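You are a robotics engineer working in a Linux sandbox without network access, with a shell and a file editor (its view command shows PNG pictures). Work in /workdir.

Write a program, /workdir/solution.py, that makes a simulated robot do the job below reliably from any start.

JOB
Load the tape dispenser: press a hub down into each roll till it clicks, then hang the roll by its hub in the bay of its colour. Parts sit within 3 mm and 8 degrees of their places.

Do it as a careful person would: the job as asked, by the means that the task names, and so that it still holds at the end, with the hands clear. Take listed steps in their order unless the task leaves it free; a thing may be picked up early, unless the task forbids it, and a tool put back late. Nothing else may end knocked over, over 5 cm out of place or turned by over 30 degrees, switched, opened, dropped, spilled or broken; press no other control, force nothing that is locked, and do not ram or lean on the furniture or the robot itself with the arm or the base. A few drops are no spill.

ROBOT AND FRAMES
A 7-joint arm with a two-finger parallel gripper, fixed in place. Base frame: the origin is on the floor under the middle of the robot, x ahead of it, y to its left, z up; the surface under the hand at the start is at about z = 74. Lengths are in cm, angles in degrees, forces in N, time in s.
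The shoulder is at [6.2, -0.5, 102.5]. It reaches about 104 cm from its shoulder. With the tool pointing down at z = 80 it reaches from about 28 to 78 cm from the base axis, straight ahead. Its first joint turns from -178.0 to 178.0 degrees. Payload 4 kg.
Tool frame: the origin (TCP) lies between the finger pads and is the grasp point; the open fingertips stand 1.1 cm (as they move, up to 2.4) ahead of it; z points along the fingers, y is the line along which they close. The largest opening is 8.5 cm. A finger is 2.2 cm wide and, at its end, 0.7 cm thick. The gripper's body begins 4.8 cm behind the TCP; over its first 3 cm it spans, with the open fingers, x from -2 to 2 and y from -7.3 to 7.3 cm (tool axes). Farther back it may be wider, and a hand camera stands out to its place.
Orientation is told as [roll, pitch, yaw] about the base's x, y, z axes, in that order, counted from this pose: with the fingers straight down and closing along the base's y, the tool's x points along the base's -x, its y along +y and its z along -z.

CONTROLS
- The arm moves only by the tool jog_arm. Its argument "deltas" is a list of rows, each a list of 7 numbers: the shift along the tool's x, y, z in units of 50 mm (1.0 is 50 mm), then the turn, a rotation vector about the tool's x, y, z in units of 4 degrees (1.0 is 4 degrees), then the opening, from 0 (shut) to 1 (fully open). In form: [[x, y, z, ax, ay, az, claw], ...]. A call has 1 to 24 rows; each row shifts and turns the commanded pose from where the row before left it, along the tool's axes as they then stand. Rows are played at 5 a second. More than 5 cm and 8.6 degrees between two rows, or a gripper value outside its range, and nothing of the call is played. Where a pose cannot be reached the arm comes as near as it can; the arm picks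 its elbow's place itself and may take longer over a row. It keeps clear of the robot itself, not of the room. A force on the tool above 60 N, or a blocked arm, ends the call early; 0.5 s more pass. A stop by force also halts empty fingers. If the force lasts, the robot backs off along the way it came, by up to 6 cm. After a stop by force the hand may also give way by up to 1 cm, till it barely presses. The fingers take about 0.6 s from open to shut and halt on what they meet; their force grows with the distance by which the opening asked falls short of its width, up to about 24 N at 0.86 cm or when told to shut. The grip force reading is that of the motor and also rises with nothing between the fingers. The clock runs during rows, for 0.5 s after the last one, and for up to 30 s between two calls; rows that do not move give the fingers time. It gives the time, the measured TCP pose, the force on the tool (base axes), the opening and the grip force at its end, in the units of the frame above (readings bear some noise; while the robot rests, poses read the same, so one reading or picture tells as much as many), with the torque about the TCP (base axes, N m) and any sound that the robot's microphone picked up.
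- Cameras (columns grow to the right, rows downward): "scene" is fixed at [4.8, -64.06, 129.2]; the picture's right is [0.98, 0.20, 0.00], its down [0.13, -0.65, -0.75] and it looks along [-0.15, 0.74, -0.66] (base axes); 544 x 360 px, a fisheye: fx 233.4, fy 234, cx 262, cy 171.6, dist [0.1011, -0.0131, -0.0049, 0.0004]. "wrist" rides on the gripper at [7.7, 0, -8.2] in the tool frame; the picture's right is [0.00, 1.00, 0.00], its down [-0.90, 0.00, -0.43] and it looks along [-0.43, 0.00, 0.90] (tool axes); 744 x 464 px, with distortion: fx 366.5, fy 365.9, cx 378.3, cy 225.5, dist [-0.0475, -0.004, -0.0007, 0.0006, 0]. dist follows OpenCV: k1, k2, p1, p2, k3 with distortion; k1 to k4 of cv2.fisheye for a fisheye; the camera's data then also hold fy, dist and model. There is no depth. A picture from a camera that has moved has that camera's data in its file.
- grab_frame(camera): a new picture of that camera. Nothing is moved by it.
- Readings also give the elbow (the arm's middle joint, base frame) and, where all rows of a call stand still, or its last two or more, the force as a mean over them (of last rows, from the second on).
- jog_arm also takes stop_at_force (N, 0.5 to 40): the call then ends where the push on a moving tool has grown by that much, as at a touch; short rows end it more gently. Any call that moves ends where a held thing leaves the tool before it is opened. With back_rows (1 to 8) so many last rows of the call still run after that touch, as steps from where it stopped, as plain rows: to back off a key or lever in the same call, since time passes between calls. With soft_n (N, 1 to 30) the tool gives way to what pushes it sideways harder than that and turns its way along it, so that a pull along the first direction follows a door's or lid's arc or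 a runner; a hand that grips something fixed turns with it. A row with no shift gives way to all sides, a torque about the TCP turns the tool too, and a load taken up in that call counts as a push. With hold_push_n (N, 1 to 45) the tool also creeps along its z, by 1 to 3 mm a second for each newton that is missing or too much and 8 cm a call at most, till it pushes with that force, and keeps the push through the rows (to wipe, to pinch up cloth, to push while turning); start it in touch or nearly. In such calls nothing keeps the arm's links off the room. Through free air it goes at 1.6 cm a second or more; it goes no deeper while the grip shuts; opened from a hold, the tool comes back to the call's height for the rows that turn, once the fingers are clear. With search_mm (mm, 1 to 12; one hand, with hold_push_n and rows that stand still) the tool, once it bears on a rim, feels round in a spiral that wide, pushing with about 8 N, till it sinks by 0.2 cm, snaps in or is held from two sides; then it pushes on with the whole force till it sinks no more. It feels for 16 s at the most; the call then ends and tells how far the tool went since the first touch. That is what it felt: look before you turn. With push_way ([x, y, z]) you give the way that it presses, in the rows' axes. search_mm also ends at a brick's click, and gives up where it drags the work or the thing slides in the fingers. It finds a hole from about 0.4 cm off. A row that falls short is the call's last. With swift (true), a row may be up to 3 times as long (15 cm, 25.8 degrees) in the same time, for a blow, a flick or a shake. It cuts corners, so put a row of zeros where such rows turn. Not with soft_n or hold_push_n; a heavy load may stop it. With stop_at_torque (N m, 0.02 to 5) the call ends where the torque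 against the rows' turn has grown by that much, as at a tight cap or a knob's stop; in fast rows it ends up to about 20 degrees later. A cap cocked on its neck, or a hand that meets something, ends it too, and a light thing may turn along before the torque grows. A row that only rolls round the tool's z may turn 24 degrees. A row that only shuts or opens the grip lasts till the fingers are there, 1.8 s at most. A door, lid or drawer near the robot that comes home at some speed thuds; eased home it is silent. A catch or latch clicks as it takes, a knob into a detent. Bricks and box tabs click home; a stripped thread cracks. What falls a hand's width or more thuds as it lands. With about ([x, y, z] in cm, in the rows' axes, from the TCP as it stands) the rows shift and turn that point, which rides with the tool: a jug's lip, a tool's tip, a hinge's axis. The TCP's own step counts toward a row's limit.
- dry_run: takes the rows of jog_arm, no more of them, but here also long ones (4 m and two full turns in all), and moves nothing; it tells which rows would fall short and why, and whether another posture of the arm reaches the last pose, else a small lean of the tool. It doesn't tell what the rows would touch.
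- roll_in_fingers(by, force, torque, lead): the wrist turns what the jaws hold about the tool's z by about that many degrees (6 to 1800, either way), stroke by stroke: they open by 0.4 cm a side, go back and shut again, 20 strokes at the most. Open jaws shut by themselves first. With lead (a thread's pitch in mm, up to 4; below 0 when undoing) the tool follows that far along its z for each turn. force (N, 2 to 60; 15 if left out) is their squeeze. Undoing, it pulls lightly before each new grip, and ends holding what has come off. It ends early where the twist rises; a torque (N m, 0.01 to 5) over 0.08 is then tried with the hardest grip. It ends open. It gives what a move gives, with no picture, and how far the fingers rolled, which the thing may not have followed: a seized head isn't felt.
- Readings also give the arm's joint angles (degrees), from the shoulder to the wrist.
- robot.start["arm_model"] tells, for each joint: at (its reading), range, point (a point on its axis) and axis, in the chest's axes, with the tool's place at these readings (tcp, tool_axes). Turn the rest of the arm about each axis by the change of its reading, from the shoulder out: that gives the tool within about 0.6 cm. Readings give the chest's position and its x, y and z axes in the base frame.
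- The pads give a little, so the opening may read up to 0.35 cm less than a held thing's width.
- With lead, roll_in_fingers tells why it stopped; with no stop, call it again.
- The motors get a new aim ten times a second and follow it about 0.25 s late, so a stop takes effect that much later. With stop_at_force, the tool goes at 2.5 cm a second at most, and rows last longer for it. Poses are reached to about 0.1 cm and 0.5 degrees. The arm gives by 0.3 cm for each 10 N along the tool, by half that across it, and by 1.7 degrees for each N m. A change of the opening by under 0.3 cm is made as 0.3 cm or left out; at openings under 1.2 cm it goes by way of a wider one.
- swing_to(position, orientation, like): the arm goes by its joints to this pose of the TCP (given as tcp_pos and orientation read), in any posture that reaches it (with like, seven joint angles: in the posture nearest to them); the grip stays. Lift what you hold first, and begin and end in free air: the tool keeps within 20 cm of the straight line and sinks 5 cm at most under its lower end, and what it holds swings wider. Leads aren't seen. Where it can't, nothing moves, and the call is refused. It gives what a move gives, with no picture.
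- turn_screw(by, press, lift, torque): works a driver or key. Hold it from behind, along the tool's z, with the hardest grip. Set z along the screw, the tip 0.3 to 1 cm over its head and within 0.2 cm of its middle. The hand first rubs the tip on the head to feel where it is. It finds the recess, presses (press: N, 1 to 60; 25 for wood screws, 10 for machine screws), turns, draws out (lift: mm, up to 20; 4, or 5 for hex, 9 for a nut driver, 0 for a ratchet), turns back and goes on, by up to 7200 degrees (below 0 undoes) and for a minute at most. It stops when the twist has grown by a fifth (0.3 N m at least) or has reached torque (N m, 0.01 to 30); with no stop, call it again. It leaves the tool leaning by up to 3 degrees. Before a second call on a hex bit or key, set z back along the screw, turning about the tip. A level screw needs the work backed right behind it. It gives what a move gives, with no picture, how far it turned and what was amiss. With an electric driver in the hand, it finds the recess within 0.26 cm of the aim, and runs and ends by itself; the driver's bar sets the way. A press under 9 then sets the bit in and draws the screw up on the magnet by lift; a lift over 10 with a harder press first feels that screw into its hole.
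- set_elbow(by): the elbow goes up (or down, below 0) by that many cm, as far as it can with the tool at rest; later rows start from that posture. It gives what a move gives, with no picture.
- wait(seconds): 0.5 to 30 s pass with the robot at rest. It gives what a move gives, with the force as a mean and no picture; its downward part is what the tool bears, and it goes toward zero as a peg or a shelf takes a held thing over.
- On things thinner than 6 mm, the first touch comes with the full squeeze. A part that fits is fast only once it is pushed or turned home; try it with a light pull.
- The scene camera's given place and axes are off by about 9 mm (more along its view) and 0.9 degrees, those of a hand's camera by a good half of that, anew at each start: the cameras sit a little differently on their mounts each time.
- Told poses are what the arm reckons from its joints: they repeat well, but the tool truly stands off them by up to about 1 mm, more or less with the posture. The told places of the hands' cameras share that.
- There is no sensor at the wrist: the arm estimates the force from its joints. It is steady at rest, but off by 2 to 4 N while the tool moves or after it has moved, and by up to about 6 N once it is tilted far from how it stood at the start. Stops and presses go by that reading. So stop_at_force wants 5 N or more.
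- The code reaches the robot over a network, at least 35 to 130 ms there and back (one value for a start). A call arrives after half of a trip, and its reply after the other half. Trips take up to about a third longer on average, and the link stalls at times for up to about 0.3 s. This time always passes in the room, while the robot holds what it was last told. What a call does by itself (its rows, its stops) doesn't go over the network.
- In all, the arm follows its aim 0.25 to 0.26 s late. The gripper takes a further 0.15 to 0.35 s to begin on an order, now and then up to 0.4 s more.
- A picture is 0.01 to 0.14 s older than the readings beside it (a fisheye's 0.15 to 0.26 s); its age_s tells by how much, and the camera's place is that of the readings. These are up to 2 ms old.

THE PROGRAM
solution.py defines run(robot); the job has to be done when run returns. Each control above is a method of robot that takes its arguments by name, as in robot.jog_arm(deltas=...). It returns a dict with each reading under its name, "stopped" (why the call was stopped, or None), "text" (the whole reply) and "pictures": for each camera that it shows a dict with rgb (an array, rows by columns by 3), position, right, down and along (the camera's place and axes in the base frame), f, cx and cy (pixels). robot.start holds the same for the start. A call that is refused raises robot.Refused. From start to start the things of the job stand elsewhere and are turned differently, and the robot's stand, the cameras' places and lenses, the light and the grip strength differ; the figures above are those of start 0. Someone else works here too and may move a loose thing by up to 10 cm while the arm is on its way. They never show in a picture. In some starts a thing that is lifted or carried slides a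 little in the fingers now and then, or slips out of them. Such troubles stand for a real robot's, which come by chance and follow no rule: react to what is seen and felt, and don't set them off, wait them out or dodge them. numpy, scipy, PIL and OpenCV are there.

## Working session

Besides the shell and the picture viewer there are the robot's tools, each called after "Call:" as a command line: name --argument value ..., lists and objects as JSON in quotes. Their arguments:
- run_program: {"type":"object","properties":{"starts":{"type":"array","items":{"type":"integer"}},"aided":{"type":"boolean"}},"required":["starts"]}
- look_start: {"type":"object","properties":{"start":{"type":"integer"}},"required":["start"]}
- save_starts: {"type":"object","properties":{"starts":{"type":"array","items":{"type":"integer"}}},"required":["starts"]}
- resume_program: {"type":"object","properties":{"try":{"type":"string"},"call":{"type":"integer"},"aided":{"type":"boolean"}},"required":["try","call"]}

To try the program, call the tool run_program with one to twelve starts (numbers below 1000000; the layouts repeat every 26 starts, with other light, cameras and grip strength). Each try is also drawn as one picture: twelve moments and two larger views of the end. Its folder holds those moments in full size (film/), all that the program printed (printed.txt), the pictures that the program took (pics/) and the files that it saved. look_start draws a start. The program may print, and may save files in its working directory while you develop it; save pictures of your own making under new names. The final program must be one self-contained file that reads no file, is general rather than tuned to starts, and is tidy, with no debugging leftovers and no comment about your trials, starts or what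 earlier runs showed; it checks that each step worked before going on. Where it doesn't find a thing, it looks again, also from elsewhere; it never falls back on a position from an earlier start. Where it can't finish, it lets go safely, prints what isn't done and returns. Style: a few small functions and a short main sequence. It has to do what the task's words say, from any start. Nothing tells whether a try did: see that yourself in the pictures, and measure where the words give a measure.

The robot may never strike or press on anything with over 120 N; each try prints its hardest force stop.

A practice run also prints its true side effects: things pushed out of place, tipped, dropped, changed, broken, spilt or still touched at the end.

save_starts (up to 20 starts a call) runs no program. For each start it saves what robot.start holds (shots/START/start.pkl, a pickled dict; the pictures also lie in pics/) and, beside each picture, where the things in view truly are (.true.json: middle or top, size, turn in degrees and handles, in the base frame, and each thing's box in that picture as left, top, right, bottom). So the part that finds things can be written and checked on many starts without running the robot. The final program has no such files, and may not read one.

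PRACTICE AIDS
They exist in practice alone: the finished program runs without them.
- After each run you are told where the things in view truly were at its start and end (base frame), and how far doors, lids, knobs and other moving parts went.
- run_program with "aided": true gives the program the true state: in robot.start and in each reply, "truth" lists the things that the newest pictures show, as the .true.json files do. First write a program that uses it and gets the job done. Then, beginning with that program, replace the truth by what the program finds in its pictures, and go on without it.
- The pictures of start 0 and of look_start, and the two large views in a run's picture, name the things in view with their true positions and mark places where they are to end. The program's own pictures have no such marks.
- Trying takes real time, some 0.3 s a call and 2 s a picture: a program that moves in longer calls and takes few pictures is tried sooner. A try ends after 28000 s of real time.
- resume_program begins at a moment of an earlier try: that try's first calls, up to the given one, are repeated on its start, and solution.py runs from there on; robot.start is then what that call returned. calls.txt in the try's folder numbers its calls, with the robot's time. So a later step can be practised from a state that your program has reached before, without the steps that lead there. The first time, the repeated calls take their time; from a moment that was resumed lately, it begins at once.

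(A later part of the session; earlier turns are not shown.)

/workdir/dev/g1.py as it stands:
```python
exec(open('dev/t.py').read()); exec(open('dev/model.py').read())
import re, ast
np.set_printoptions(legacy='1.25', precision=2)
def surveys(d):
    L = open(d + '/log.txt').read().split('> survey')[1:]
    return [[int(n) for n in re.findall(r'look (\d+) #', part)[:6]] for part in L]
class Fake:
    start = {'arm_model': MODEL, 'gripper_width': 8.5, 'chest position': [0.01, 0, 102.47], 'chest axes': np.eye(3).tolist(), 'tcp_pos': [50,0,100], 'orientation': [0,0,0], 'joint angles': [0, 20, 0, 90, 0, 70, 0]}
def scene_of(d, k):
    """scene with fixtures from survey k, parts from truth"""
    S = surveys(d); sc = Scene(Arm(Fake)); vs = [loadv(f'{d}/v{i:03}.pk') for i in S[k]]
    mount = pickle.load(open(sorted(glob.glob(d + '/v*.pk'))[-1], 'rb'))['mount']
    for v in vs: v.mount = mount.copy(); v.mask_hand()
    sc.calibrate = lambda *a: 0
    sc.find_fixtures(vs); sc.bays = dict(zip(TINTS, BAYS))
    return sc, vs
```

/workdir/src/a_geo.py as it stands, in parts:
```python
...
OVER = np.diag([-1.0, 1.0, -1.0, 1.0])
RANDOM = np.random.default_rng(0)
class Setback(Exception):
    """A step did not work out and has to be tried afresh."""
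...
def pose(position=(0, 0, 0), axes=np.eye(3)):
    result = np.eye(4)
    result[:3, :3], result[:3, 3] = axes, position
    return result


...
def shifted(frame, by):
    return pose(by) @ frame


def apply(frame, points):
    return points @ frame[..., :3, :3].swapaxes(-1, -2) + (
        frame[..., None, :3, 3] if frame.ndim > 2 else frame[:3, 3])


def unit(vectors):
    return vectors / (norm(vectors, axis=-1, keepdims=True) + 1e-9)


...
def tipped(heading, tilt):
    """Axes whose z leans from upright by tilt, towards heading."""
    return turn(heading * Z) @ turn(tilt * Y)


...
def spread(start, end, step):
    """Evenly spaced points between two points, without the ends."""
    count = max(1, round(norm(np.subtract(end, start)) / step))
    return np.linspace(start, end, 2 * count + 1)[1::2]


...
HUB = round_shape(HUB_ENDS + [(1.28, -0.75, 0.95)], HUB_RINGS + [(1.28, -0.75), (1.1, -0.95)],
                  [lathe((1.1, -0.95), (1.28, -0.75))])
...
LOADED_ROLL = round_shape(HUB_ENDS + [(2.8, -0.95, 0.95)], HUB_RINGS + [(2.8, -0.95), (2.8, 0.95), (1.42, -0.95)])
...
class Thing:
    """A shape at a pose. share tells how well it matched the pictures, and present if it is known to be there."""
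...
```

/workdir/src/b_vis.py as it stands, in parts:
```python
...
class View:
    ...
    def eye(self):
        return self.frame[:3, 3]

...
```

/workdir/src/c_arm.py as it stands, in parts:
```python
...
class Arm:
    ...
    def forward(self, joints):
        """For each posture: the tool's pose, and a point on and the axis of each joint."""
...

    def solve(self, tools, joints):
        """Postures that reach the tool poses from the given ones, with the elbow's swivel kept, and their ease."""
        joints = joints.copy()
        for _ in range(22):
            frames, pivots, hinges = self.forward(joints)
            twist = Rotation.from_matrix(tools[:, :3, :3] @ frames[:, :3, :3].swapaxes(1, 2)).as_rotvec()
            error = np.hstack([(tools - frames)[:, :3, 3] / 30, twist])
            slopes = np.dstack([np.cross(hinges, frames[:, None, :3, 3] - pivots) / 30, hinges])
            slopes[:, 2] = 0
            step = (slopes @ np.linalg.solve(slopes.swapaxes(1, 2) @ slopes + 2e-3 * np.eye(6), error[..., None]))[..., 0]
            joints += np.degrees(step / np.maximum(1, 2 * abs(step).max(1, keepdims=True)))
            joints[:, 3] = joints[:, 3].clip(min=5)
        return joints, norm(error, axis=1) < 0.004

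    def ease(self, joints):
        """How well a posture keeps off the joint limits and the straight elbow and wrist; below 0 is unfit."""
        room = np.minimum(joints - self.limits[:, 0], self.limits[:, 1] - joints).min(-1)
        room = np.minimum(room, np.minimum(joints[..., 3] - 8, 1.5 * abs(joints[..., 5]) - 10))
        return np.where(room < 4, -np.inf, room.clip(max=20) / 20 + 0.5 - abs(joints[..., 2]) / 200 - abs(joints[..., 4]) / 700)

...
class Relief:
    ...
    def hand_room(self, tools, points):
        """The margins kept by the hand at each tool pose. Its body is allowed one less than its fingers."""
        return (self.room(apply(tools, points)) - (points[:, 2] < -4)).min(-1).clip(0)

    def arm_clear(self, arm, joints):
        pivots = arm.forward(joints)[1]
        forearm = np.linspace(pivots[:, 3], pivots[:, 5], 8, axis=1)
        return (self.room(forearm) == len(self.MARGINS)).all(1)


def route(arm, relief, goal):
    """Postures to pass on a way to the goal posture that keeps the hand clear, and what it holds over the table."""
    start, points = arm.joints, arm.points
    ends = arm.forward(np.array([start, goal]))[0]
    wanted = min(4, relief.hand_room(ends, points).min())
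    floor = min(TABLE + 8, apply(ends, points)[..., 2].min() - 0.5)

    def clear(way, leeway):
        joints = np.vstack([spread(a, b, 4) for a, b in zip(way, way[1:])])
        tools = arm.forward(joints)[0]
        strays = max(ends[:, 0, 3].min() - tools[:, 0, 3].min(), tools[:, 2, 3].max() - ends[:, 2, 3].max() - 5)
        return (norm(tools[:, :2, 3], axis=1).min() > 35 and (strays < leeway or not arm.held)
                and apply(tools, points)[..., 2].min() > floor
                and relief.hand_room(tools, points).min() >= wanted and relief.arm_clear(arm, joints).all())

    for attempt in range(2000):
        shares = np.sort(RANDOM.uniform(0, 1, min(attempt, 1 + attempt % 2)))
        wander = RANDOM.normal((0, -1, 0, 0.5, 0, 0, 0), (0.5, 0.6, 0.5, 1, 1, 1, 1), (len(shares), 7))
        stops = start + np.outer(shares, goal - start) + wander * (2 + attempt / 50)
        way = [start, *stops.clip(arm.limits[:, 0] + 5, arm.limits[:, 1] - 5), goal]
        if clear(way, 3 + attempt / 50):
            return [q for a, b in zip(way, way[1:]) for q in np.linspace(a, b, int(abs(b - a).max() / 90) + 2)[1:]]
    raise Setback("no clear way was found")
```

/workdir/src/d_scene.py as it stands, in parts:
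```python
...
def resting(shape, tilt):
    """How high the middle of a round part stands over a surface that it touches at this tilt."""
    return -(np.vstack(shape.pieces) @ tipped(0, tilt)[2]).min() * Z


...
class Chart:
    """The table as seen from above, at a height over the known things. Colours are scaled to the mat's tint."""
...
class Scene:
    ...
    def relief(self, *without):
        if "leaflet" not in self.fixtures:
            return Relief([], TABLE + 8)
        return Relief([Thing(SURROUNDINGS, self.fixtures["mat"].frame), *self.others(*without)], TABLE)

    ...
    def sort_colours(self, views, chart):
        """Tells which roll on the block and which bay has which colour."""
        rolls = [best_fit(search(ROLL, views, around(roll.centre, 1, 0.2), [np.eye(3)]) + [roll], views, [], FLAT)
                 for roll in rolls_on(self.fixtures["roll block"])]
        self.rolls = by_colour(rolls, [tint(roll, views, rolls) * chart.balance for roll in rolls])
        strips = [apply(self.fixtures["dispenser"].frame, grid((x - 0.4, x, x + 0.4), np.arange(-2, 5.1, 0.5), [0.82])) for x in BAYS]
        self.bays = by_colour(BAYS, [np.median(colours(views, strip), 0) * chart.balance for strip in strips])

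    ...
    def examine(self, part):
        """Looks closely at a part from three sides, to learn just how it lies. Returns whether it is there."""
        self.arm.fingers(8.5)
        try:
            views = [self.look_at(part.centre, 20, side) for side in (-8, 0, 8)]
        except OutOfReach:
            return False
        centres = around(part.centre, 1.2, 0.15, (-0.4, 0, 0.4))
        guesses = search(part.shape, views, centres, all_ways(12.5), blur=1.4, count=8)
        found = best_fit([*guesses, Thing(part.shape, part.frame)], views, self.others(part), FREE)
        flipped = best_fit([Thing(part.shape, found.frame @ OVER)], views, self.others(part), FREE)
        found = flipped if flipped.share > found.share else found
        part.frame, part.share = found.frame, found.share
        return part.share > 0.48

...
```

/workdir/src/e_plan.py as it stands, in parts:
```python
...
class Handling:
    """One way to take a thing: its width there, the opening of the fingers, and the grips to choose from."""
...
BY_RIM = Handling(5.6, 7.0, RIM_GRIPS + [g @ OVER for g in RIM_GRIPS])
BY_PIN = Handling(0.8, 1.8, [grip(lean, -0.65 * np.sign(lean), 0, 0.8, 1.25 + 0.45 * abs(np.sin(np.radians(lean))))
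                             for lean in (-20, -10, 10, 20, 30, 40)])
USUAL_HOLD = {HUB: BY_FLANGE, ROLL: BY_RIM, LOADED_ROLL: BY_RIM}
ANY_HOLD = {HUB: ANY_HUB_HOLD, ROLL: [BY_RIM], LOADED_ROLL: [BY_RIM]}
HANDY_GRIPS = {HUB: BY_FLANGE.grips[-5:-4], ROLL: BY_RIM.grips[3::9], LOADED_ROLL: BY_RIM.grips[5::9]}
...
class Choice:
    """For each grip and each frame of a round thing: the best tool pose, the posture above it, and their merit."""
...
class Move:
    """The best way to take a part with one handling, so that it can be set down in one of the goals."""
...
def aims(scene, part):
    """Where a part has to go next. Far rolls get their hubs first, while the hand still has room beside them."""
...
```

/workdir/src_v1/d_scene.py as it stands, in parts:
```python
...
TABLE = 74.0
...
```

```bash
cd /workdir; python - <<'E'
def sub(f, a, b, n=1):
    s = open(f).read(); assert s.count(a) >= 1, (f, a); s = s.replace(a, b) if n == 0 else s.replace(a, b, n); open(f, 'w').write(s)
C = 'src/c_arm.py'
s = open(C).read()
s = s[:s.index('def route(')] + '''def straight_ways(arm, start, goal):
    """Ways between two postures that keep the fingers near the straight line, the lowest first."""
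    shares = np.linspace(0, 1, int(abs(goal - start).max() / 45) + 3)[:, None]
    joints = start + shares * (goal - start)
    tools = arm.forward(joints)[0]
    line = tools[0, :3, 3] + shares * (tools[-1, :3, 3] - tools[0, :3, 3])
    for rise in (0, 1.5, 3, 5, 8, 12):
        tools[:, :3, 3] = line + rise * Z
        yield arm.solve(tools, joints, turning=0.1)[0][1:-1]


def random_ways(start, goal):
    """The direct way between two postures, then ever more roundabout ones."""
    for attempt in range(1500):
        shares = np.sort(RANDOM.uniform(0, 1, min(attempt, 1 + attempt % 2)))
        wander = RANDOM.normal((0, -1, 0, 0.5, 0, 0, 0), (0.5, 0.6, 0.5, 1, 1, 1, 1), (len(shares), 7))
        yield start + np.outer(shares, goal - start) + wander * (2 + attempt / 50)


def route(arm, relief, goal):
    """Postures to pass on a way to the goal posture that keeps the hand clear, and a held part low."""
    start, points = arm.joints, arm.points
    ends = arm.forward(np.array([start, goal]))[0]
    wanted = min(4, relief.hand_room(ends, points).min())
    floor = min(TABLE + 8, apply(ends, points)[..., 2].min() - 0.5)
    for stops in itertools.chain(straight_ways(arm, start, goal) if arm.held else [], random_ways(start, goal)):
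        legs = list(itertools.pairwise([start, *stops.clip(arm.limits[:, 0] + 5, arm.limits[:, 1] - 5), goal]))
        joints = np.vstack([spread(a, b, 4) for a, b in legs])
        tools = arm.forward(joints)[0]
        if (norm(tools[:, :2, 3], axis=1).min() > 35 and apply(tools, points)[..., 2].min() > floor
                and relief.hand_room(tools, points).min() >= wanted and relief.arm_clear(arm, joints).all()):
            return [stop for a, b in legs for stop in np.linspace(a, b, int(abs(b - a).max() / 90) + 2)[1:]]
    raise Setback("no clear way was found")
'''
open(C, 'w').write(s)
sub(C, '''    def solve(self, tools, joints):
        """Postures that reach the tool poses from the given ones, with the elbow's swivel kept, and their ease."""
''', '''    def solve(self, tools, joints, turning=1.0):
        """Postures near the given ones for the tool poses, and whether they reach them. turning weighs the tool's axes."""
''')
sub(C, '[:, :3, 3] / 30, twist])', '[:, :3, 3] / 30, turning * twist])')
sub(C, '/ 30, hinges])', '/ 30, turning * hinges])')
sub('src/e_plan.py', 'LOADED_ROLL: [BY_RIM]}', 'LOADED_ROLL: [BY_RIM, BY_EITHER_PIN]}')
sub('src/e_plan.py', 'USUAL_HOLD = ', 'BY_EITHER_PIN = Handling(0.8, 1.8, [shifted(g @ side, 0.1 * Z) for g in BY_PIN.grips for side in (np.eye(4), OVER)])\nUSUAL_HOLD = ')
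sub('src/d_scene.py', 'return part.share > 0.48', 'return part.share > (0.48 if part.shape is HUB else 0.58)')
E
cat > dev/g4.py <<'E'
exec(open('dev/g1.py').read())
rng = np.random.default_rng(0)
def carry(sc, part):
    moves = [Move(sc, part, USUAL_HOLD[part.shape], g) for g in aims(sc, part)]; m = max(moves, key=lambda m: m.merit)
    if m.merit < 2: return
    arm = sc.arm; part.present = False; arm.held = Thing(part.shape, m.grip); arm.reply = dict(arm.reply, gripper_width=m.handling.width); arm.reply['joint angles'] = m.joints
    ch = Choice(arm, sc.relief(), m.goals.frames, np.array([m.grip]), m.handling.points); goal = ch.joints[0, (ch.merit[0] + m.goals.bonus).argmax()]
    N = [0]; rw = random_ways
    def counted(*a): N[0] = 1; yield from rw(*a)
    globals()['random_ways'] = counted; way = [arm.joints] + route(arm, sc.relief(), goal); globals()['random_ways'] = rw
    Q = np.vstack([np.linspace(a, b, 12) for a, b in zip(way, way[1:])]); T = arm.forward(Q)[0][:, :3, 3]; u = unit((T[-1] - T[0])[:2])
    arm.held = None; part.present = True
    return f"{'R' if N[0] else ''}n{len(way) - 1} w{abs((T - T[0])[:, :2] @ (u[1], -u[0])).max():.0f} h{T[:, 2].max() - max(T[0, 2], T[-1, 2]):.0f} j{np.abs(np.diff(way, axis=0)).sum(0).max() / abs(way[-1] - way[0]).max():.1f}"
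for d in sorted(glob.glob('runs/019_start*'))[int(sys.argv[1])::2]:
    sc, vs = scene_of(d, 2 if '144' in d else 0); sc.sort_colours(vs, Chart(vs, sc.fixtures.values(), 1.8)); out = []
    for i in range(4):
        sc.hubs = [Thing(HUB, pose(np.array([rng.uniform(50, 58), rng.uniform(-30, -5), 74.6]) + resting(HUB, 81), tipped(rng.uniform(0, 360), 81)))]
        out.append(carry(sc, sc.hubs[0]))
    sc.hubs = []
    for r in sc.rolls.values(): r.shape = LOADED_ROLL
    for r in sorted(sc.rolls.values(), key=lambda r: norm(r.centre)): out.append(carry(sc, r)); r.present = False
    print(d[-3:], ' | '.join(o or '-' for o in out), flush=True)
E
(python dev/g4.py 0 > /tmp/a.txt & python dev/g4.py 1 > /tmp/b.txt; wait); cat /tmp/a.txt /tmp/b.txt
```

```text
141 n4 w1 h0 j1.0 | - | - | - | n3 w0 h1 j1.0 | n4 w1 h1 j1.0 | n5 w0 h0 j1.0 | n3 w1 h1 j1.0
143 n4 w1 h0 j1.0 | n4 w1 h0 j1.5 | n4 w1 h0 j1.0 | n3 w2 h0 j1.2 | n4 w1 h1 j1.0 | n4 w0 h1 j1.0 | n4 w0 h1 j1.0 | n4 w0 h1 j1.0
145 n4 w1 h0 j1.0 | n3 w2 h1 j1.0 | n3 w0 h0 j1.0 | n3 w1 h0 j1.0 | n4 w1 h1 j1.0 | n4 w0 h1 j1.0 | n3 w2 h1 j1.0 | n6 w0 h0 j1.0
147 n4 w1 h0 j1.0 | n4 w0 h0 j1.0 | n4 w1 h0 j1.0 | n3 w2 h0 j1.0 | n4 w1 h0 j1.0 | n5 w1 h1 j1.0 | n4 w1 h1 j1.0 | n5 w1 h0 j1.0
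149 - | - | n4 w1 h0 j1.0 | n4 w1 h0 j1.0 | n6 w0 h0 j1.0 | n6 w0 h0 j1.0 | n3 w1 h1 j1.0 | n6 w0 h0 j1.0
151 n4 w1 h0 j1.0 | n3 w2 h1 j1.0 | n3 w0 h0 j1.0 | n4 w1 h0 j1.0 | n4 w1 h1 j1.0 | n3 w1 h2 j1.0 | n3 w2 h1 j1.0 | n4 w1 h3 j1.0
142 n4 w1 h0 j1.0 | n4 w1 h0 j1.0 | n4 w1 h1 j1.5 | n4 w1 h0 j1.0 | n5 w2 h2 j1.0 | n4 w1 h1 j1.0 | n4 w1 h1 j1.0 | n4 w0 h1 j1.0
144 n4 w2 h0 j1.0 | n3 w3 h1 j1.7 | - | n3 w3 h0 j1.4 | n4 w1 h1 j1.0 | n5 w1 h1 j1.0 | n4 w0 h0 j1.0 | n7 w0 h0 j1.0
146 n4 w1 h0 j1.0 | - | - | n3 w1 h0 j1.0 | n6 w0 h0 j1.0 | n4 w1 h1 j1.0 | n3 w2 h1 j1.0 | n6 w0 h0 j1.0
148 n4 w2 h1 j1.0 | n4 w0 h0 j1.0 | - | n4 w1 h0 j1.0 | n4 w1 h1 j1.0 | n4 w1 h1 j1.0 | n4 w0 h1 j1.0 | n3 w1 h1 j1.0
150 n4 w2 h0 j1.0 | n4 w1 h0 j1.0 | n4 w1 h0 j1.0 | - | n6 w0 h0 j1.0 | n5 w0 h0 j1.0 | n5 w0 h0 j1.0 | n6 w0 h0 j1.0
152 n4 w1 h0 j1.0 | n4 w1 h0 j1.0 | n3 w1 h0 j1.0 | n4 w1 h0 j1.0 | n4 w1 h1 j1.0 | n4 w1 h1 j1.0 | n4 w1 h1 j1.0 | n4 w1 h2 j1.0
```

```bash
cd /workdir && cat mk.sh && ./mk.sh && wc -l solution.py src/*.py && cat src/a_geo.py src/b_vis.py
```

```text
#!/bin/bash
cd /workdir; if [ "$1" = final ]; then cat src/*.py > solution.py; else cat src/*.py dev/dbg.py "$@" > solution.py; fi; python -m py_compile solution.py
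  1433 solution.py
   271 src/a_geo.py
   172 src/b_vis.py
   226 src/c_arm.py
   316 src/d_scene.py
   125 src/e_plan.py
   233 src/f_job.py
  2776 total
"""Load the tape dispenser: press a hub into each roll, then hang each roll in the bay of its colour.

The parts are found by fitting their outlines to pictures of the wrist camera. Each grip is chosen
so that both the pick and the turned-over set-down are in reach and clear of everything else.
Lengths are in cm, angles in degrees, and poses are 4 x 4 matrices in the base frame.
"""
import functools
import itertools

import cv2
import numpy as np
from numpy.linalg import inv, norm
from scipy.optimize import linear_sum_assignment
from scipy.spatial import ConvexHull
from scipy.spatial.transform import Rotation

TABLE = 74.0
X, Y, Z = np.eye(3)
DOWN = np.diag([-1.0, 1.0, -1.0])
OVER = np.diag([-1.0, 1.0, -1.0, 1.0])
RANDOM = np.random.default_rng(0)


class Setback(Exception):
    """A step did not work out and has to be tried afresh."""


class OutOfReach(Setback):
    """The arm cannot get to where it would have to be."""


# ---------------------------------------------------------------- poses

def pose(position=(0, 0, 0), axes=np.eye(3)):
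    result = np.eye(4)
    result[:3, :3], result[:3, 3] = axes, position
    return result


def turn(vector):
    return Rotation.from_rotvec(vector, degrees=True).as_matrix()


def shifted(frame, by):
    return pose(by) @ frame


def apply(frame, points):
    return points @ frame[..., :3, :3].swapaxes(-1, -2) + (
        frame[..., None, :3, 3] if frame.ndim > 2 else frame[:3, 3])


def unit(vectors):
    return vectors / (norm(vectors, axis=-1, keepdims=True) + 1e-9)


def angle(a, b):
    return np.degrees(np.arccos(np.clip(unit(a) @ unit(b), -1, 1)))


def tipped(heading, tilt):
    """Axes whose z leans from upright by tilt, towards heading."""
    return turn(heading * Z) @ turn(tilt * Y)


def headings(step, tilt=0, span=360):
    return [tipped(heading, tilt) for heading in np.arange(-span / 2, span / 2, step)]


def grid(*axes):
    return np.array(list(itertools.product(*axes)), float)


def around(centre, reach, step, heights=(0,)):
    offsets = np.arange(-reach, reach + 1e-6, step)
    return centre + grid(offsets, offsets, heights)


def spread(start, end, step):
    """Evenly spaced points between two points, without the ends."""
    count = max(1, round(norm(np.subtract(end, start)) / step))
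    return np.linspace(start, end, 2 * count + 1)[1::2]


# ---------------------------------------------------------------- shapes of the parts and the hand

class Shape:
    """A solid made of convex pieces, with the edges that show in a picture.

    loops are closed polygons, rings are circles (x, y, z, radius) about z, and barrels are
    cylinders (radius, from z, to z) whose outline depends on where they are seen from.
    """

    def __init__(self, pieces, loops=(), rings=(), barrels=(), step=0.3):
        self.pieces, self.barrels, self.step = pieces, barrels, step
        self.planes = [np.unique(ConvexHull(piece).equations.round(5), axis=0) for piece in pieces]
        self.radius = norm(np.vstack(pieces), axis=1).max()
        self.lines = [np.empty((0, 6))]
        for loop in loops:
            self.lines += [line(a, b, step) for a, b in zip(loop, np.roll(loop, 1, 0))]
        for *centre, radius in rings:
            rim = circle(max(12, round(2 * np.pi * radius / step)))
            self.lines.append(np.hstack([centre + radius * rim, np.cross(Z, rim)]))

    def edges(self, eye):
        """Points and tangents of the edges that an eye at this place sees."""
        lines = list(self.lines)
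        for (radius, low, high), side in itertools.product(self.barrels, (-1, 1)):
            distance = np.hypot(*eye[:2])
            if distance > 1.2 * radius:
                bearing = np.arctan2(eye[1], eye[0]) + side * np.arccos(radius / distance)
                foot = radius * np.array([np.cos(bearing), np.sin(bearing), 0])
                lines.append(line(foot + low * Z, foot + high * Z, self.step * 0.7))
        lines = np.vstack(lines)
        lines = lines[~self.hides(eye, lines[:, :3])]
        return lines[:, :3], lines[:, 3:]

    def hides(self, eye, points, margin=-0.02):
        """Which of the points lie behind this solid, grown by the margin."""
        hidden = np.zeros(len(points), bool)
        for planes in self.planes:
            outside = planes[:, :3] @ eye + planes[:, 3] - margin
            rate = (points - eye) @ planes[:, :3].T + 1e-9
            enter = np.where(rate < 0, -outside / rate, 0).max(1)
            hidden |= enter < np.where(rate > 0, -outside / rate, 1).min(1).clip(max=1)
        return hidden


def line(start, end, step):
    points = spread(start, end, step)
    return np.hstack([points, np.tile(unit(np.subtract(end, start)), (len(points), 1))])


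def circle(count):
    bearings = np.arange(count) * 2 * np.pi / count
    return np.stack([np.cos(bearings), np.sin(bearings), 0 * bearings], 1)


def lathe(*profile):
    """Corners of a round piece with the given (radius, z) profile."""
    return np.vstack([radius * circle(20) + z * Z for radius, z in profile])


def rectangle(xs, ys, z):
    return grid(xs, ys, [z])[[0, 1, 3, 2]]


def round_shape(barrels, rings, pieces=()):
    return Shape([lathe((r, low), (r, high)) for r, low, high in barrels] + list(pieces),
                 rings=[(0, 0, z, r) for r, z in rings], barrels=barrels, step=0.25)


def block_shape(depth, width, height, holes=()):
    xs, ys = (-depth / 2, depth / 2), (-width / 2, width / 2)
    return Shape([grid(xs, ys, (0, height))], [rectangle(xs, ys, z) for z in (0, height)], holes, step=width / 20)


def dispenser_shape():
    """x runs along the row of bays and y away from the cutter bar; the origin is under the base."""
    pieces = [grid((-11.3, 11.3), (-5.9, 5.9), (0, 0.8)), grid((-10.9, 10.9), (-5.5, -4.0), (0, 3.6))]
    loops = [rectangle((-11.3, 11.3), (-5.9, 5.9), 0.65), rectangle((-10.8, 10.8), (-5.3, -4.2), 3.7)]
    half_cheek = np.array([(0, 3.75), (0.44, 3.75), (0.44, 4.65), (0.85, 5.05), (1.3, 5.05), (1.65, 4.65), (3, 0.8)])
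    for x in BAYS:
        loops.append(rectangle((x - 1.2, x + 1.2), (-3.65, 5.45), 0.82))
        for side in (-1, 1):
            faces = (x + 1.4 * side, x + 2.15 * side)
            pieces.append(grid(faces, (SEAT[1] - 0.44, SEAT[1] + 0.44), (0.8, 3.75)))
            outline = np.vstack([half_cheek[1:], half_cheek[:0:-1] * (-1, 1)]) + (SEAT[1], 0)
            loops += [np.insert(outline, 0, face, 1) for face in faces]
            for way in (-1, 1):
                horn = np.vstack([half_cheek[2:], (0.44, 0.8)]) * (way, 1) + (SEAT[1], 0)
                pieces.append(np.vstack([np.insert(horn, 0, face, 1) for face in faces]))
    return Shape(pieces, loops, step=0.8)


def leaflet_shape():
    """The origin is at the middle of the foot of the sheet, which leans back along x."""
    sheet = np.array([(0, -21, 0), (0, 21, 0), (14.3, 21, 26.3), (14.3, -21, 26.3)])
    return Shape([np.vstack([sheet, grid([19.3], (-21, 21), [0])])], [sheet], step=1.0)


def fingertip(opening):
    """How far the fingertips stand ahead of the TCP; they swing forward as they close."""
    return 2.41 - 1.3 * (max(opening - 1.6, 0) / 6.9) ** 2


@functools.cache
def finger_shape(opening):
    gap, tip = opening / 2, fingertip(opening)
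    pad = np.vstack([grid((-1.1, 1.1), (gap, gap + 0.72), [tip]),
                     grid((-1.1, 1.1), (gap, gap + 0.85), [tip - 1.2])])
    shank = np.vstack([pad[4:], grid((-1.15, 1.15), (gap, gap + 1.55), [tip - 3.9])])
    links = np.vstack([shank[4:], grid((-1.95, 1.95), (gap, gap + 1.2), [tip - 4.5]),
                       grid((-1.3, 1.3), [gap + 3], [tip - 4.6]), grid((-2, 2), (0.5, 6), [-8.5])])
    return Shape([piece * (1, side, 1) for piece in (pad, shank, links) for side in (-1, 1)])


def hand_points(*openings):
    """The surface of the whole hand, with the fingers at each of these openings."""
    return np.vstack([skin(WRIST), *(skin(finger_shape(round(opening, 1))) for opening in openings)])


@functools.cache
def skin(shape, step=0.9):
    """Points all over the surface of a shape, closer together near its origin."""
    points = []
    for piece in shape.pieces:
        for a, b, c in piece[ConvexHull(piece).simplices]:
            count = int(max(norm(a - b), norm(b - c), norm(c - a)) / step * 2) + 2
            u, v = grid(*[np.linspace(0, 1, count)] * 2).T
            points.append((a + np.outer(u, b - a) + np.outer(v, c - a))[u + v < 1.001])
    points = np.vstack(points)
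    size = step * np.where(norm(points, axis=1) < 6, 0.7, 1.8)[:, None]
    first = np.unique(np.hstack([np.floor(points / size), size]), axis=0, return_index=True)[1]
    return np.vstack([points[first], *shape.pieces])


BAYS = (-8.1, -2.7, 2.7, 8.1)
SEAT = np.array([0, 1.8, 4.15])
HOLES = grid((-4.6, 4.6), (-4.6, 4.6), [1.6])
HUB_STANDS = grid((-3.3, 3.3), (-3.3, 3.3), [2.65])
HUB_ENDS = [(0.4, -2.25, -1.25), (0.8, -1.25, -0.95), (1.55, 0.95, 1.25), (0.4, 1.25, 2.25)]
HUB_RINGS = [(0.3, -2.25), (0.8, -1.25), (1.55, 0.95), (1.55, 1.25), (0.4, 1.26), (0.3, 2.25)]
HUB = round_shape(HUB_ENDS + [(1.28, -0.75, 0.95)], HUB_RINGS + [(1.28, -0.75), (1.1, -0.95)],
                  [lathe((1.1, -0.95), (1.28, -0.75))])
ROLL = round_shape([(2.8, -0.95, 0.95)], [(2.8, -0.95), (2.8, 0.95), (1.42, -0.95), (1.42, 0.95)])
LOADED_ROLL = round_shape(HUB_ENDS + [(2.8, -0.95, 0.95)], HUB_RINGS + [(2.8, -0.95), (2.8, 0.95), (1.42, -0.95)])
MAT = block_shape(56, 62, 0.6)
ROLL_BLOCK = block_shape(16, 16, 1.6)
LADEN_BLOCK = block_shape(16, 16, 1.6, [(x, y, 3.5, radius) for x, y, _ in HOLES for radius in (1.42, 2.8)])
HUB_BLOCK = block_shape(12, 12, 1.4, [(x, y, 1.4, 0.5) for x, y, _ in HUB_STANDS])
DISPENSER = dispenser_shape()
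LEAFLET = leaflet_shape()
WRIST = Shape([grid((-2, 2), (-3.8, 3.8), (-6.5, -8)), lathe((3.9, -8), (4.0, -14), (4.8, -15), (4.8, -24)),
               lathe((5.5, -24), (5.5, -35)), grid((-5.3, 0), (-2, 2), (-7.9, -14)), grid((3, 8.8), (-2.3, 2.3), (-8.6, -12))])
SURROUNDINGS = Shape([grid((-40, 35), (42, 80), (0, 9)), grid((-40, 35), (-48, -80), (0, 9))])


class Thing:
    """A shape at a pose. share tells how well it matched the pictures, and present if it is known to be there."""

    def __init__(self, shape, frame):
        self.shape, self.frame, self.share, self.present = shape, frame, 0.0, True

    @property
    def centre(self):
        return self.frame[:3, 3]

    @property
    def axis(self):
        return self.frame[:3, 2]

    @property
    def level(self):
        return abs(self.axis[2]) > 0.98

    def sits_in(self, frames, within=0.6):
        return any(norm(self.centre - frame[:3, 3]) < within and angle(self.axis, frame[:3, 2]) < 10 for frame in frames)

    def apart_from(self, things):
        return all(norm(self.centre - thing.centre) > 3.5 for thing in things)

    def edges(self, eye):
        points, tangents = self.shape.edges(apply(inv(self.frame), eye))
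        return apply(self.frame, points), tangents @ self.frame[:3, :3].T

    def hides(self, eye, points, margin):
        back = inv(self.frame)
        return self.shape.hides(apply(back, eye), apply(back, points), margin)


# ---------------------------------------------------------------- seeing

FLAT = np.array([1, 1, 0.002, 0.002, 0.002, 10])
SLIDING = np.array([1, 1, 1, 0.002, 0.002, 0.002])
FREE = np.array([1, 1, 1, 20, 20, 20])


class View:
    """An undistorted picture of the wrist camera. mount is the camera's error, shared by all views."""

    def __init__(self, picture, hand, mount):
        self.lens = np.array([[picture["f"], 0, picture["cx"]], [0, picture["fy"], picture["cy"]], [0, 0, 1]])
        axes = Rotation.from_matrix(np.array([picture[k] for k in ("right", "down", "along")]).T).as_matrix()
        self.told, self.mount, self.hand = pose(picture["position"], axes), mount, hand
        size = picture["rgb"].shape[1::-1]
        maps = cv2.initUndistortRectifyMap(self.lens, np.array(picture["dist"]), None, self.lens, size, cv2.CV_32FC1)
        self.image = cv2.GaussianBlur(cv2.remap(picture["rgb"].astype(np.float32), *maps, cv2.INTER_CUBIC), (0, 0), 0.7)
        self.mask_hand()

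    def mask_hand(self):
        free = np.pad(np.ones(np.subtract(self.image.shape[:2], 8), np.uint8), 4)
        for corners in (apply(thing.frame, piece) for thing in self.hand for piece in thing.shape.pieces):
            cv2.fillConvexPoly(free, cv2.convexHull(self.project(corners).round().astype(np.int32)), 0)
        self.free = cv2.erode(free, np.ones((9, 9), np.uint8))

    @property
    def frame(self):
        return self.told @ self.mount

    @property
    def eye(self):
        return self.frame[:3, 3]

    def project(self, points):
        rays = apply(inv(self.frame), points) @ self.lens.T
        return rays[..., :2] / np.maximum(rays[..., 2:], 0.1)

    def normals(self, points, tangents):
        return unit(self.project(points + 0.01 * tangents) - self.project(points))[:, ::-1] * (1, -1)

    def shows(self, pixels):
        return sample(self.free, pixels) > 0

    def directions(self, blur):
        """Per pixel: how clearly an edge runs there (as a vector at twice its angle), and if it is in view."""
        smooth = cv2.GaussianBlur(self.image, (0, 0), blur)
        gx, gy = (cv2.Sobel(smooth, cv2.CV_32F, *order, scale=1 / 8) for order in ((1, 0), (0, 1)))
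        slope = np.sqrt((gx * gx + gy * gy).sum(2)) + 1e-3
        crisp = cv2.morphologyEx(slope, cv2.MORPH_TOPHAT, np.ones((2 * round(2 * blur) + 1,) * 2, np.uint8))
        weight = self.free * crisp / (crisp + 2 / blur) / slope ** 2
        return np.dstack([(gx * gx - gy * gy).sum(2) * weight, 2 * (gx * gy).sum(2) * weight, self.free]).astype(np.float32)

    def nearest_edges(self, pixels, normals, reach):
        """Signed distance from each pixel, along its normal, to the likeliest edge, and that edge's strength."""
        steps = np.arange(-reach - 3, reach + 3.01, 0.5)
        profile = sample(self.image, pixels[:, None] + steps[:, None] * normals[:, None])
        slope = norm(profile[:, 2:] - profile[:, :-2], axis=2)
        left, middle, right = slope[:, 4:-6], slope[:, 5:-5], slope[:, 6:-4]
        peaks = np.where((middle >= left) & (middle > right), middle - np.minimum(slope[:, :-10], slope[:, 10:]), 0).clip(0)
        best = np.arange(len(pixels)), (peaks / (peaks + 10) * np.exp(-(steps[6:-6] / reach) ** 2)).argmax(1)
        between = 0.25 * (left[best] - right[best]) / np.minimum(left[best] - 2 * middle[best] + right[best], -1e-6)
        return steps[6:-6][best[1]] + between.clip(-0.25, 0.25), peaks[best]


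def sample(image, pixels):
    """Values of an image at pixel positions; zero outside of it."""
    flat = np.resize(pixels.astype(np.float32).clip(-9, 9999), (pixels.size // 2048 + 1, 1024, 2))
    values = cv2.remap(image, flat, None, cv2.INTER_LINEAR).reshape(-1, *image.shape[2:])
    return values[:pixels.size // 2].reshape(pixels.shape[:-1] + image.shape[2:])


def visible(points, thing, view, others):
    """Which of a thing's points are in the view and not behind one of the others."""
    seen = view.shows(view.project(points))
    for other in others:
        if other is not thing and norm(other.centre - thing.centre) < other.shape.radius + thing.shape.radius + 10:
            seen &= ~other.hides(view.eye, points, -0.05)
    return seen


def edge_equations(thing, view, others, reach):
    """Weighted linear equations for small motions of the thing and of the camera that meet the edges."""
    points, tangents = thing.edges(view.eye)
    seen = visible(points, thing, view, others)
    points, tangents = points[seen], tangents[seen]
    pixels, normals = view.project(points), view.normals(points, tangents)
    gaps, strength = view.nearest_edges(pixels, normals, reach)
    slope = np.stack([((view.project(points + 0.01 * axis) - pixels) * normals).sum(1) / 0.01 for axis in (X, Y, Z)], 1)
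    axes = view.frame[:3, :3]
    own = np.hstack([slope, np.radians(np.cross(points - thing.centre, slope))])
    camera = -np.hstack([slope @ axes, np.radians(np.cross(points - view.eye, slope)) @ axes])
    weights = strength / (strength + 4) / (1 + (3 * gaps / reach) ** 2)
    return own, camera, gaps, weights, (strength > 2.5) & (abs(gaps) < 1)


def fit(things, views, others=(), freedom=FREE, reaches=(8, 5, 3, 3, 2, 2), calibrate=False):
    """Moves the things (and the camera's mount) onto the edges in the views.

    Each thing's share becomes the part of its visible edges that the pictures confirm.
    """
    size = 6 * len(things) + 6
    scale = np.hstack([np.tile(freedom, len(things)), np.full(6, 1.0 if calibrate else 1e-6)])
    for reach in reaches:
        matrix, vector = np.diag(scale ** -2.0), np.zeros(size)
        for i, thing in enumerate(things):
            parts = [edge_equations(thing, view, others, reach) for view in views]
            own, camera, gaps, weights, confirmed = (np.concatenate(part) for part in zip(*parts))
            rows = np.zeros((len(gaps), size))
            rows[:, 6 * i:6 * i + 6], rows[:, -6:] = own, camera
            matrix += rows.T * weights @ rows
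            vector += rows.T @ (weights * gaps)
            thing.share = confirmed.sum() / (len(confirmed) + 10)
        steps = np.linalg.solve(matrix, vector).reshape(-1, 6)
        for thing, step in zip(things, steps):
            thing.frame = pose(thing.centre + step[:3], turn(step[3:]) @ thing.frame[:3, :3])
        views[0].mount[:] = views[0].mount @ pose(steps[-1, :3], turn(steps[-1, 3:]))


def search(shape, views, centres, rotations, blur=1.0, count=1):
    """The placings of a shape, out of all centres and rotations, whose edges match the views best."""
    if not len(centres):
        return []
    scores, maps = np.zeros((len(centres), len(rotations))), [view.directions(blur) for view in views]
    tiles = np.unique(np.floor((centres - centres.min(0)) / 14), axis=0, return_inverse=True)[1].ravel()
    for tile, (j, axes) in itertools.product(range(tiles.max() + 1), enumerate(rotations)):
        places = centres[tiles == tile]
        thing, total, weight = Thing(shape, pose(places.mean(0), axes)), 0, 0
        for view, directions in zip(views, maps):
            if angle(thing.centre - view.eye, view.frame[:3, 2]) < 50:
                points, tangents = thing.edges(view.eye)
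                some = np.linspace(0, len(points) - 1, min(len(points), 90)).astype(int)
                u, v = view.normals(points[some], tangents[some]).T
                found = sample(directions, view.project(points[some] - thing.centre + places[:, None]))
                total += (found[..., 0] @ (u * u - v * v) + found[..., 1] @ (2 * u * v)) / len(some)
                weight += found[..., 2].mean(1)
        scores[tiles == tile, j] = total / (weight + 0.5)
    result = []
    while len(result) < count and scores.max() > 0:
        i, j = np.unravel_index(scores.argmax(), scores.shape)
        result.append(Thing(shape, pose(centres[i], rotations[j])))
        scores[np.ix_(norm(centres - centres[i], axis=1) < 1, norm(np.array(rotations) - rotations[j], axis=(1, 2)) < 0.7)] = 0
    return result


def best_fit(guesses, views, others, freedom, reaches=(6, 4, 3, 3, 2, 2)):
    """Fits each guess, then variations of the best one for as long as that helps, and returns the best fit."""
    changes = np.vstack([np.eye(6), -np.eye(6)]) * (0.25, 0.25, 0.25, 8, 8, 0) * (freedom > 0.1)
    fitted = []
    while True:
        before = max((guess.share for guess in fitted), default=-1)
        for guess in guesses:
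            fit([guess], views, others, freedom, reaches)
        fitted += guesses
        best = max(fitted, key=lambda guess: guess.share)
        if best.share < before + 0.04:
            return best
        guesses = [Thing(best.shape, pose(best.centre + c[:3], turn(c[3:]) @ best.frame[:3, :3])) for c in changes if c.any()]


def colours(views, points):
    """The median colour of each point over the views that show it."""
    pixels = [view.project(points) for view in views]
    found = np.sort([np.where(view.shows(at)[:, None], sample(view.image, at), np.inf) for view, at in zip(views, pixels)], 0)
    middle = np.isfinite(found).sum(0, keepdims=True) // 2
    return np.nan_to_num(np.take_along_axis(found, middle, 0)[0], posinf=0)


def tint(part, views, others):
    """The median colour of what the views show of a round part."""
    points = apply(part.frame, skin(part.shape, 0.5) * (0.8, 0.8, 1))
    found = [sample(view.image, view.project(points))[visible(points, part, view, others)] for view in views]
    return np.median(np.vstack([np.zeros(3), *found]), 0)
```

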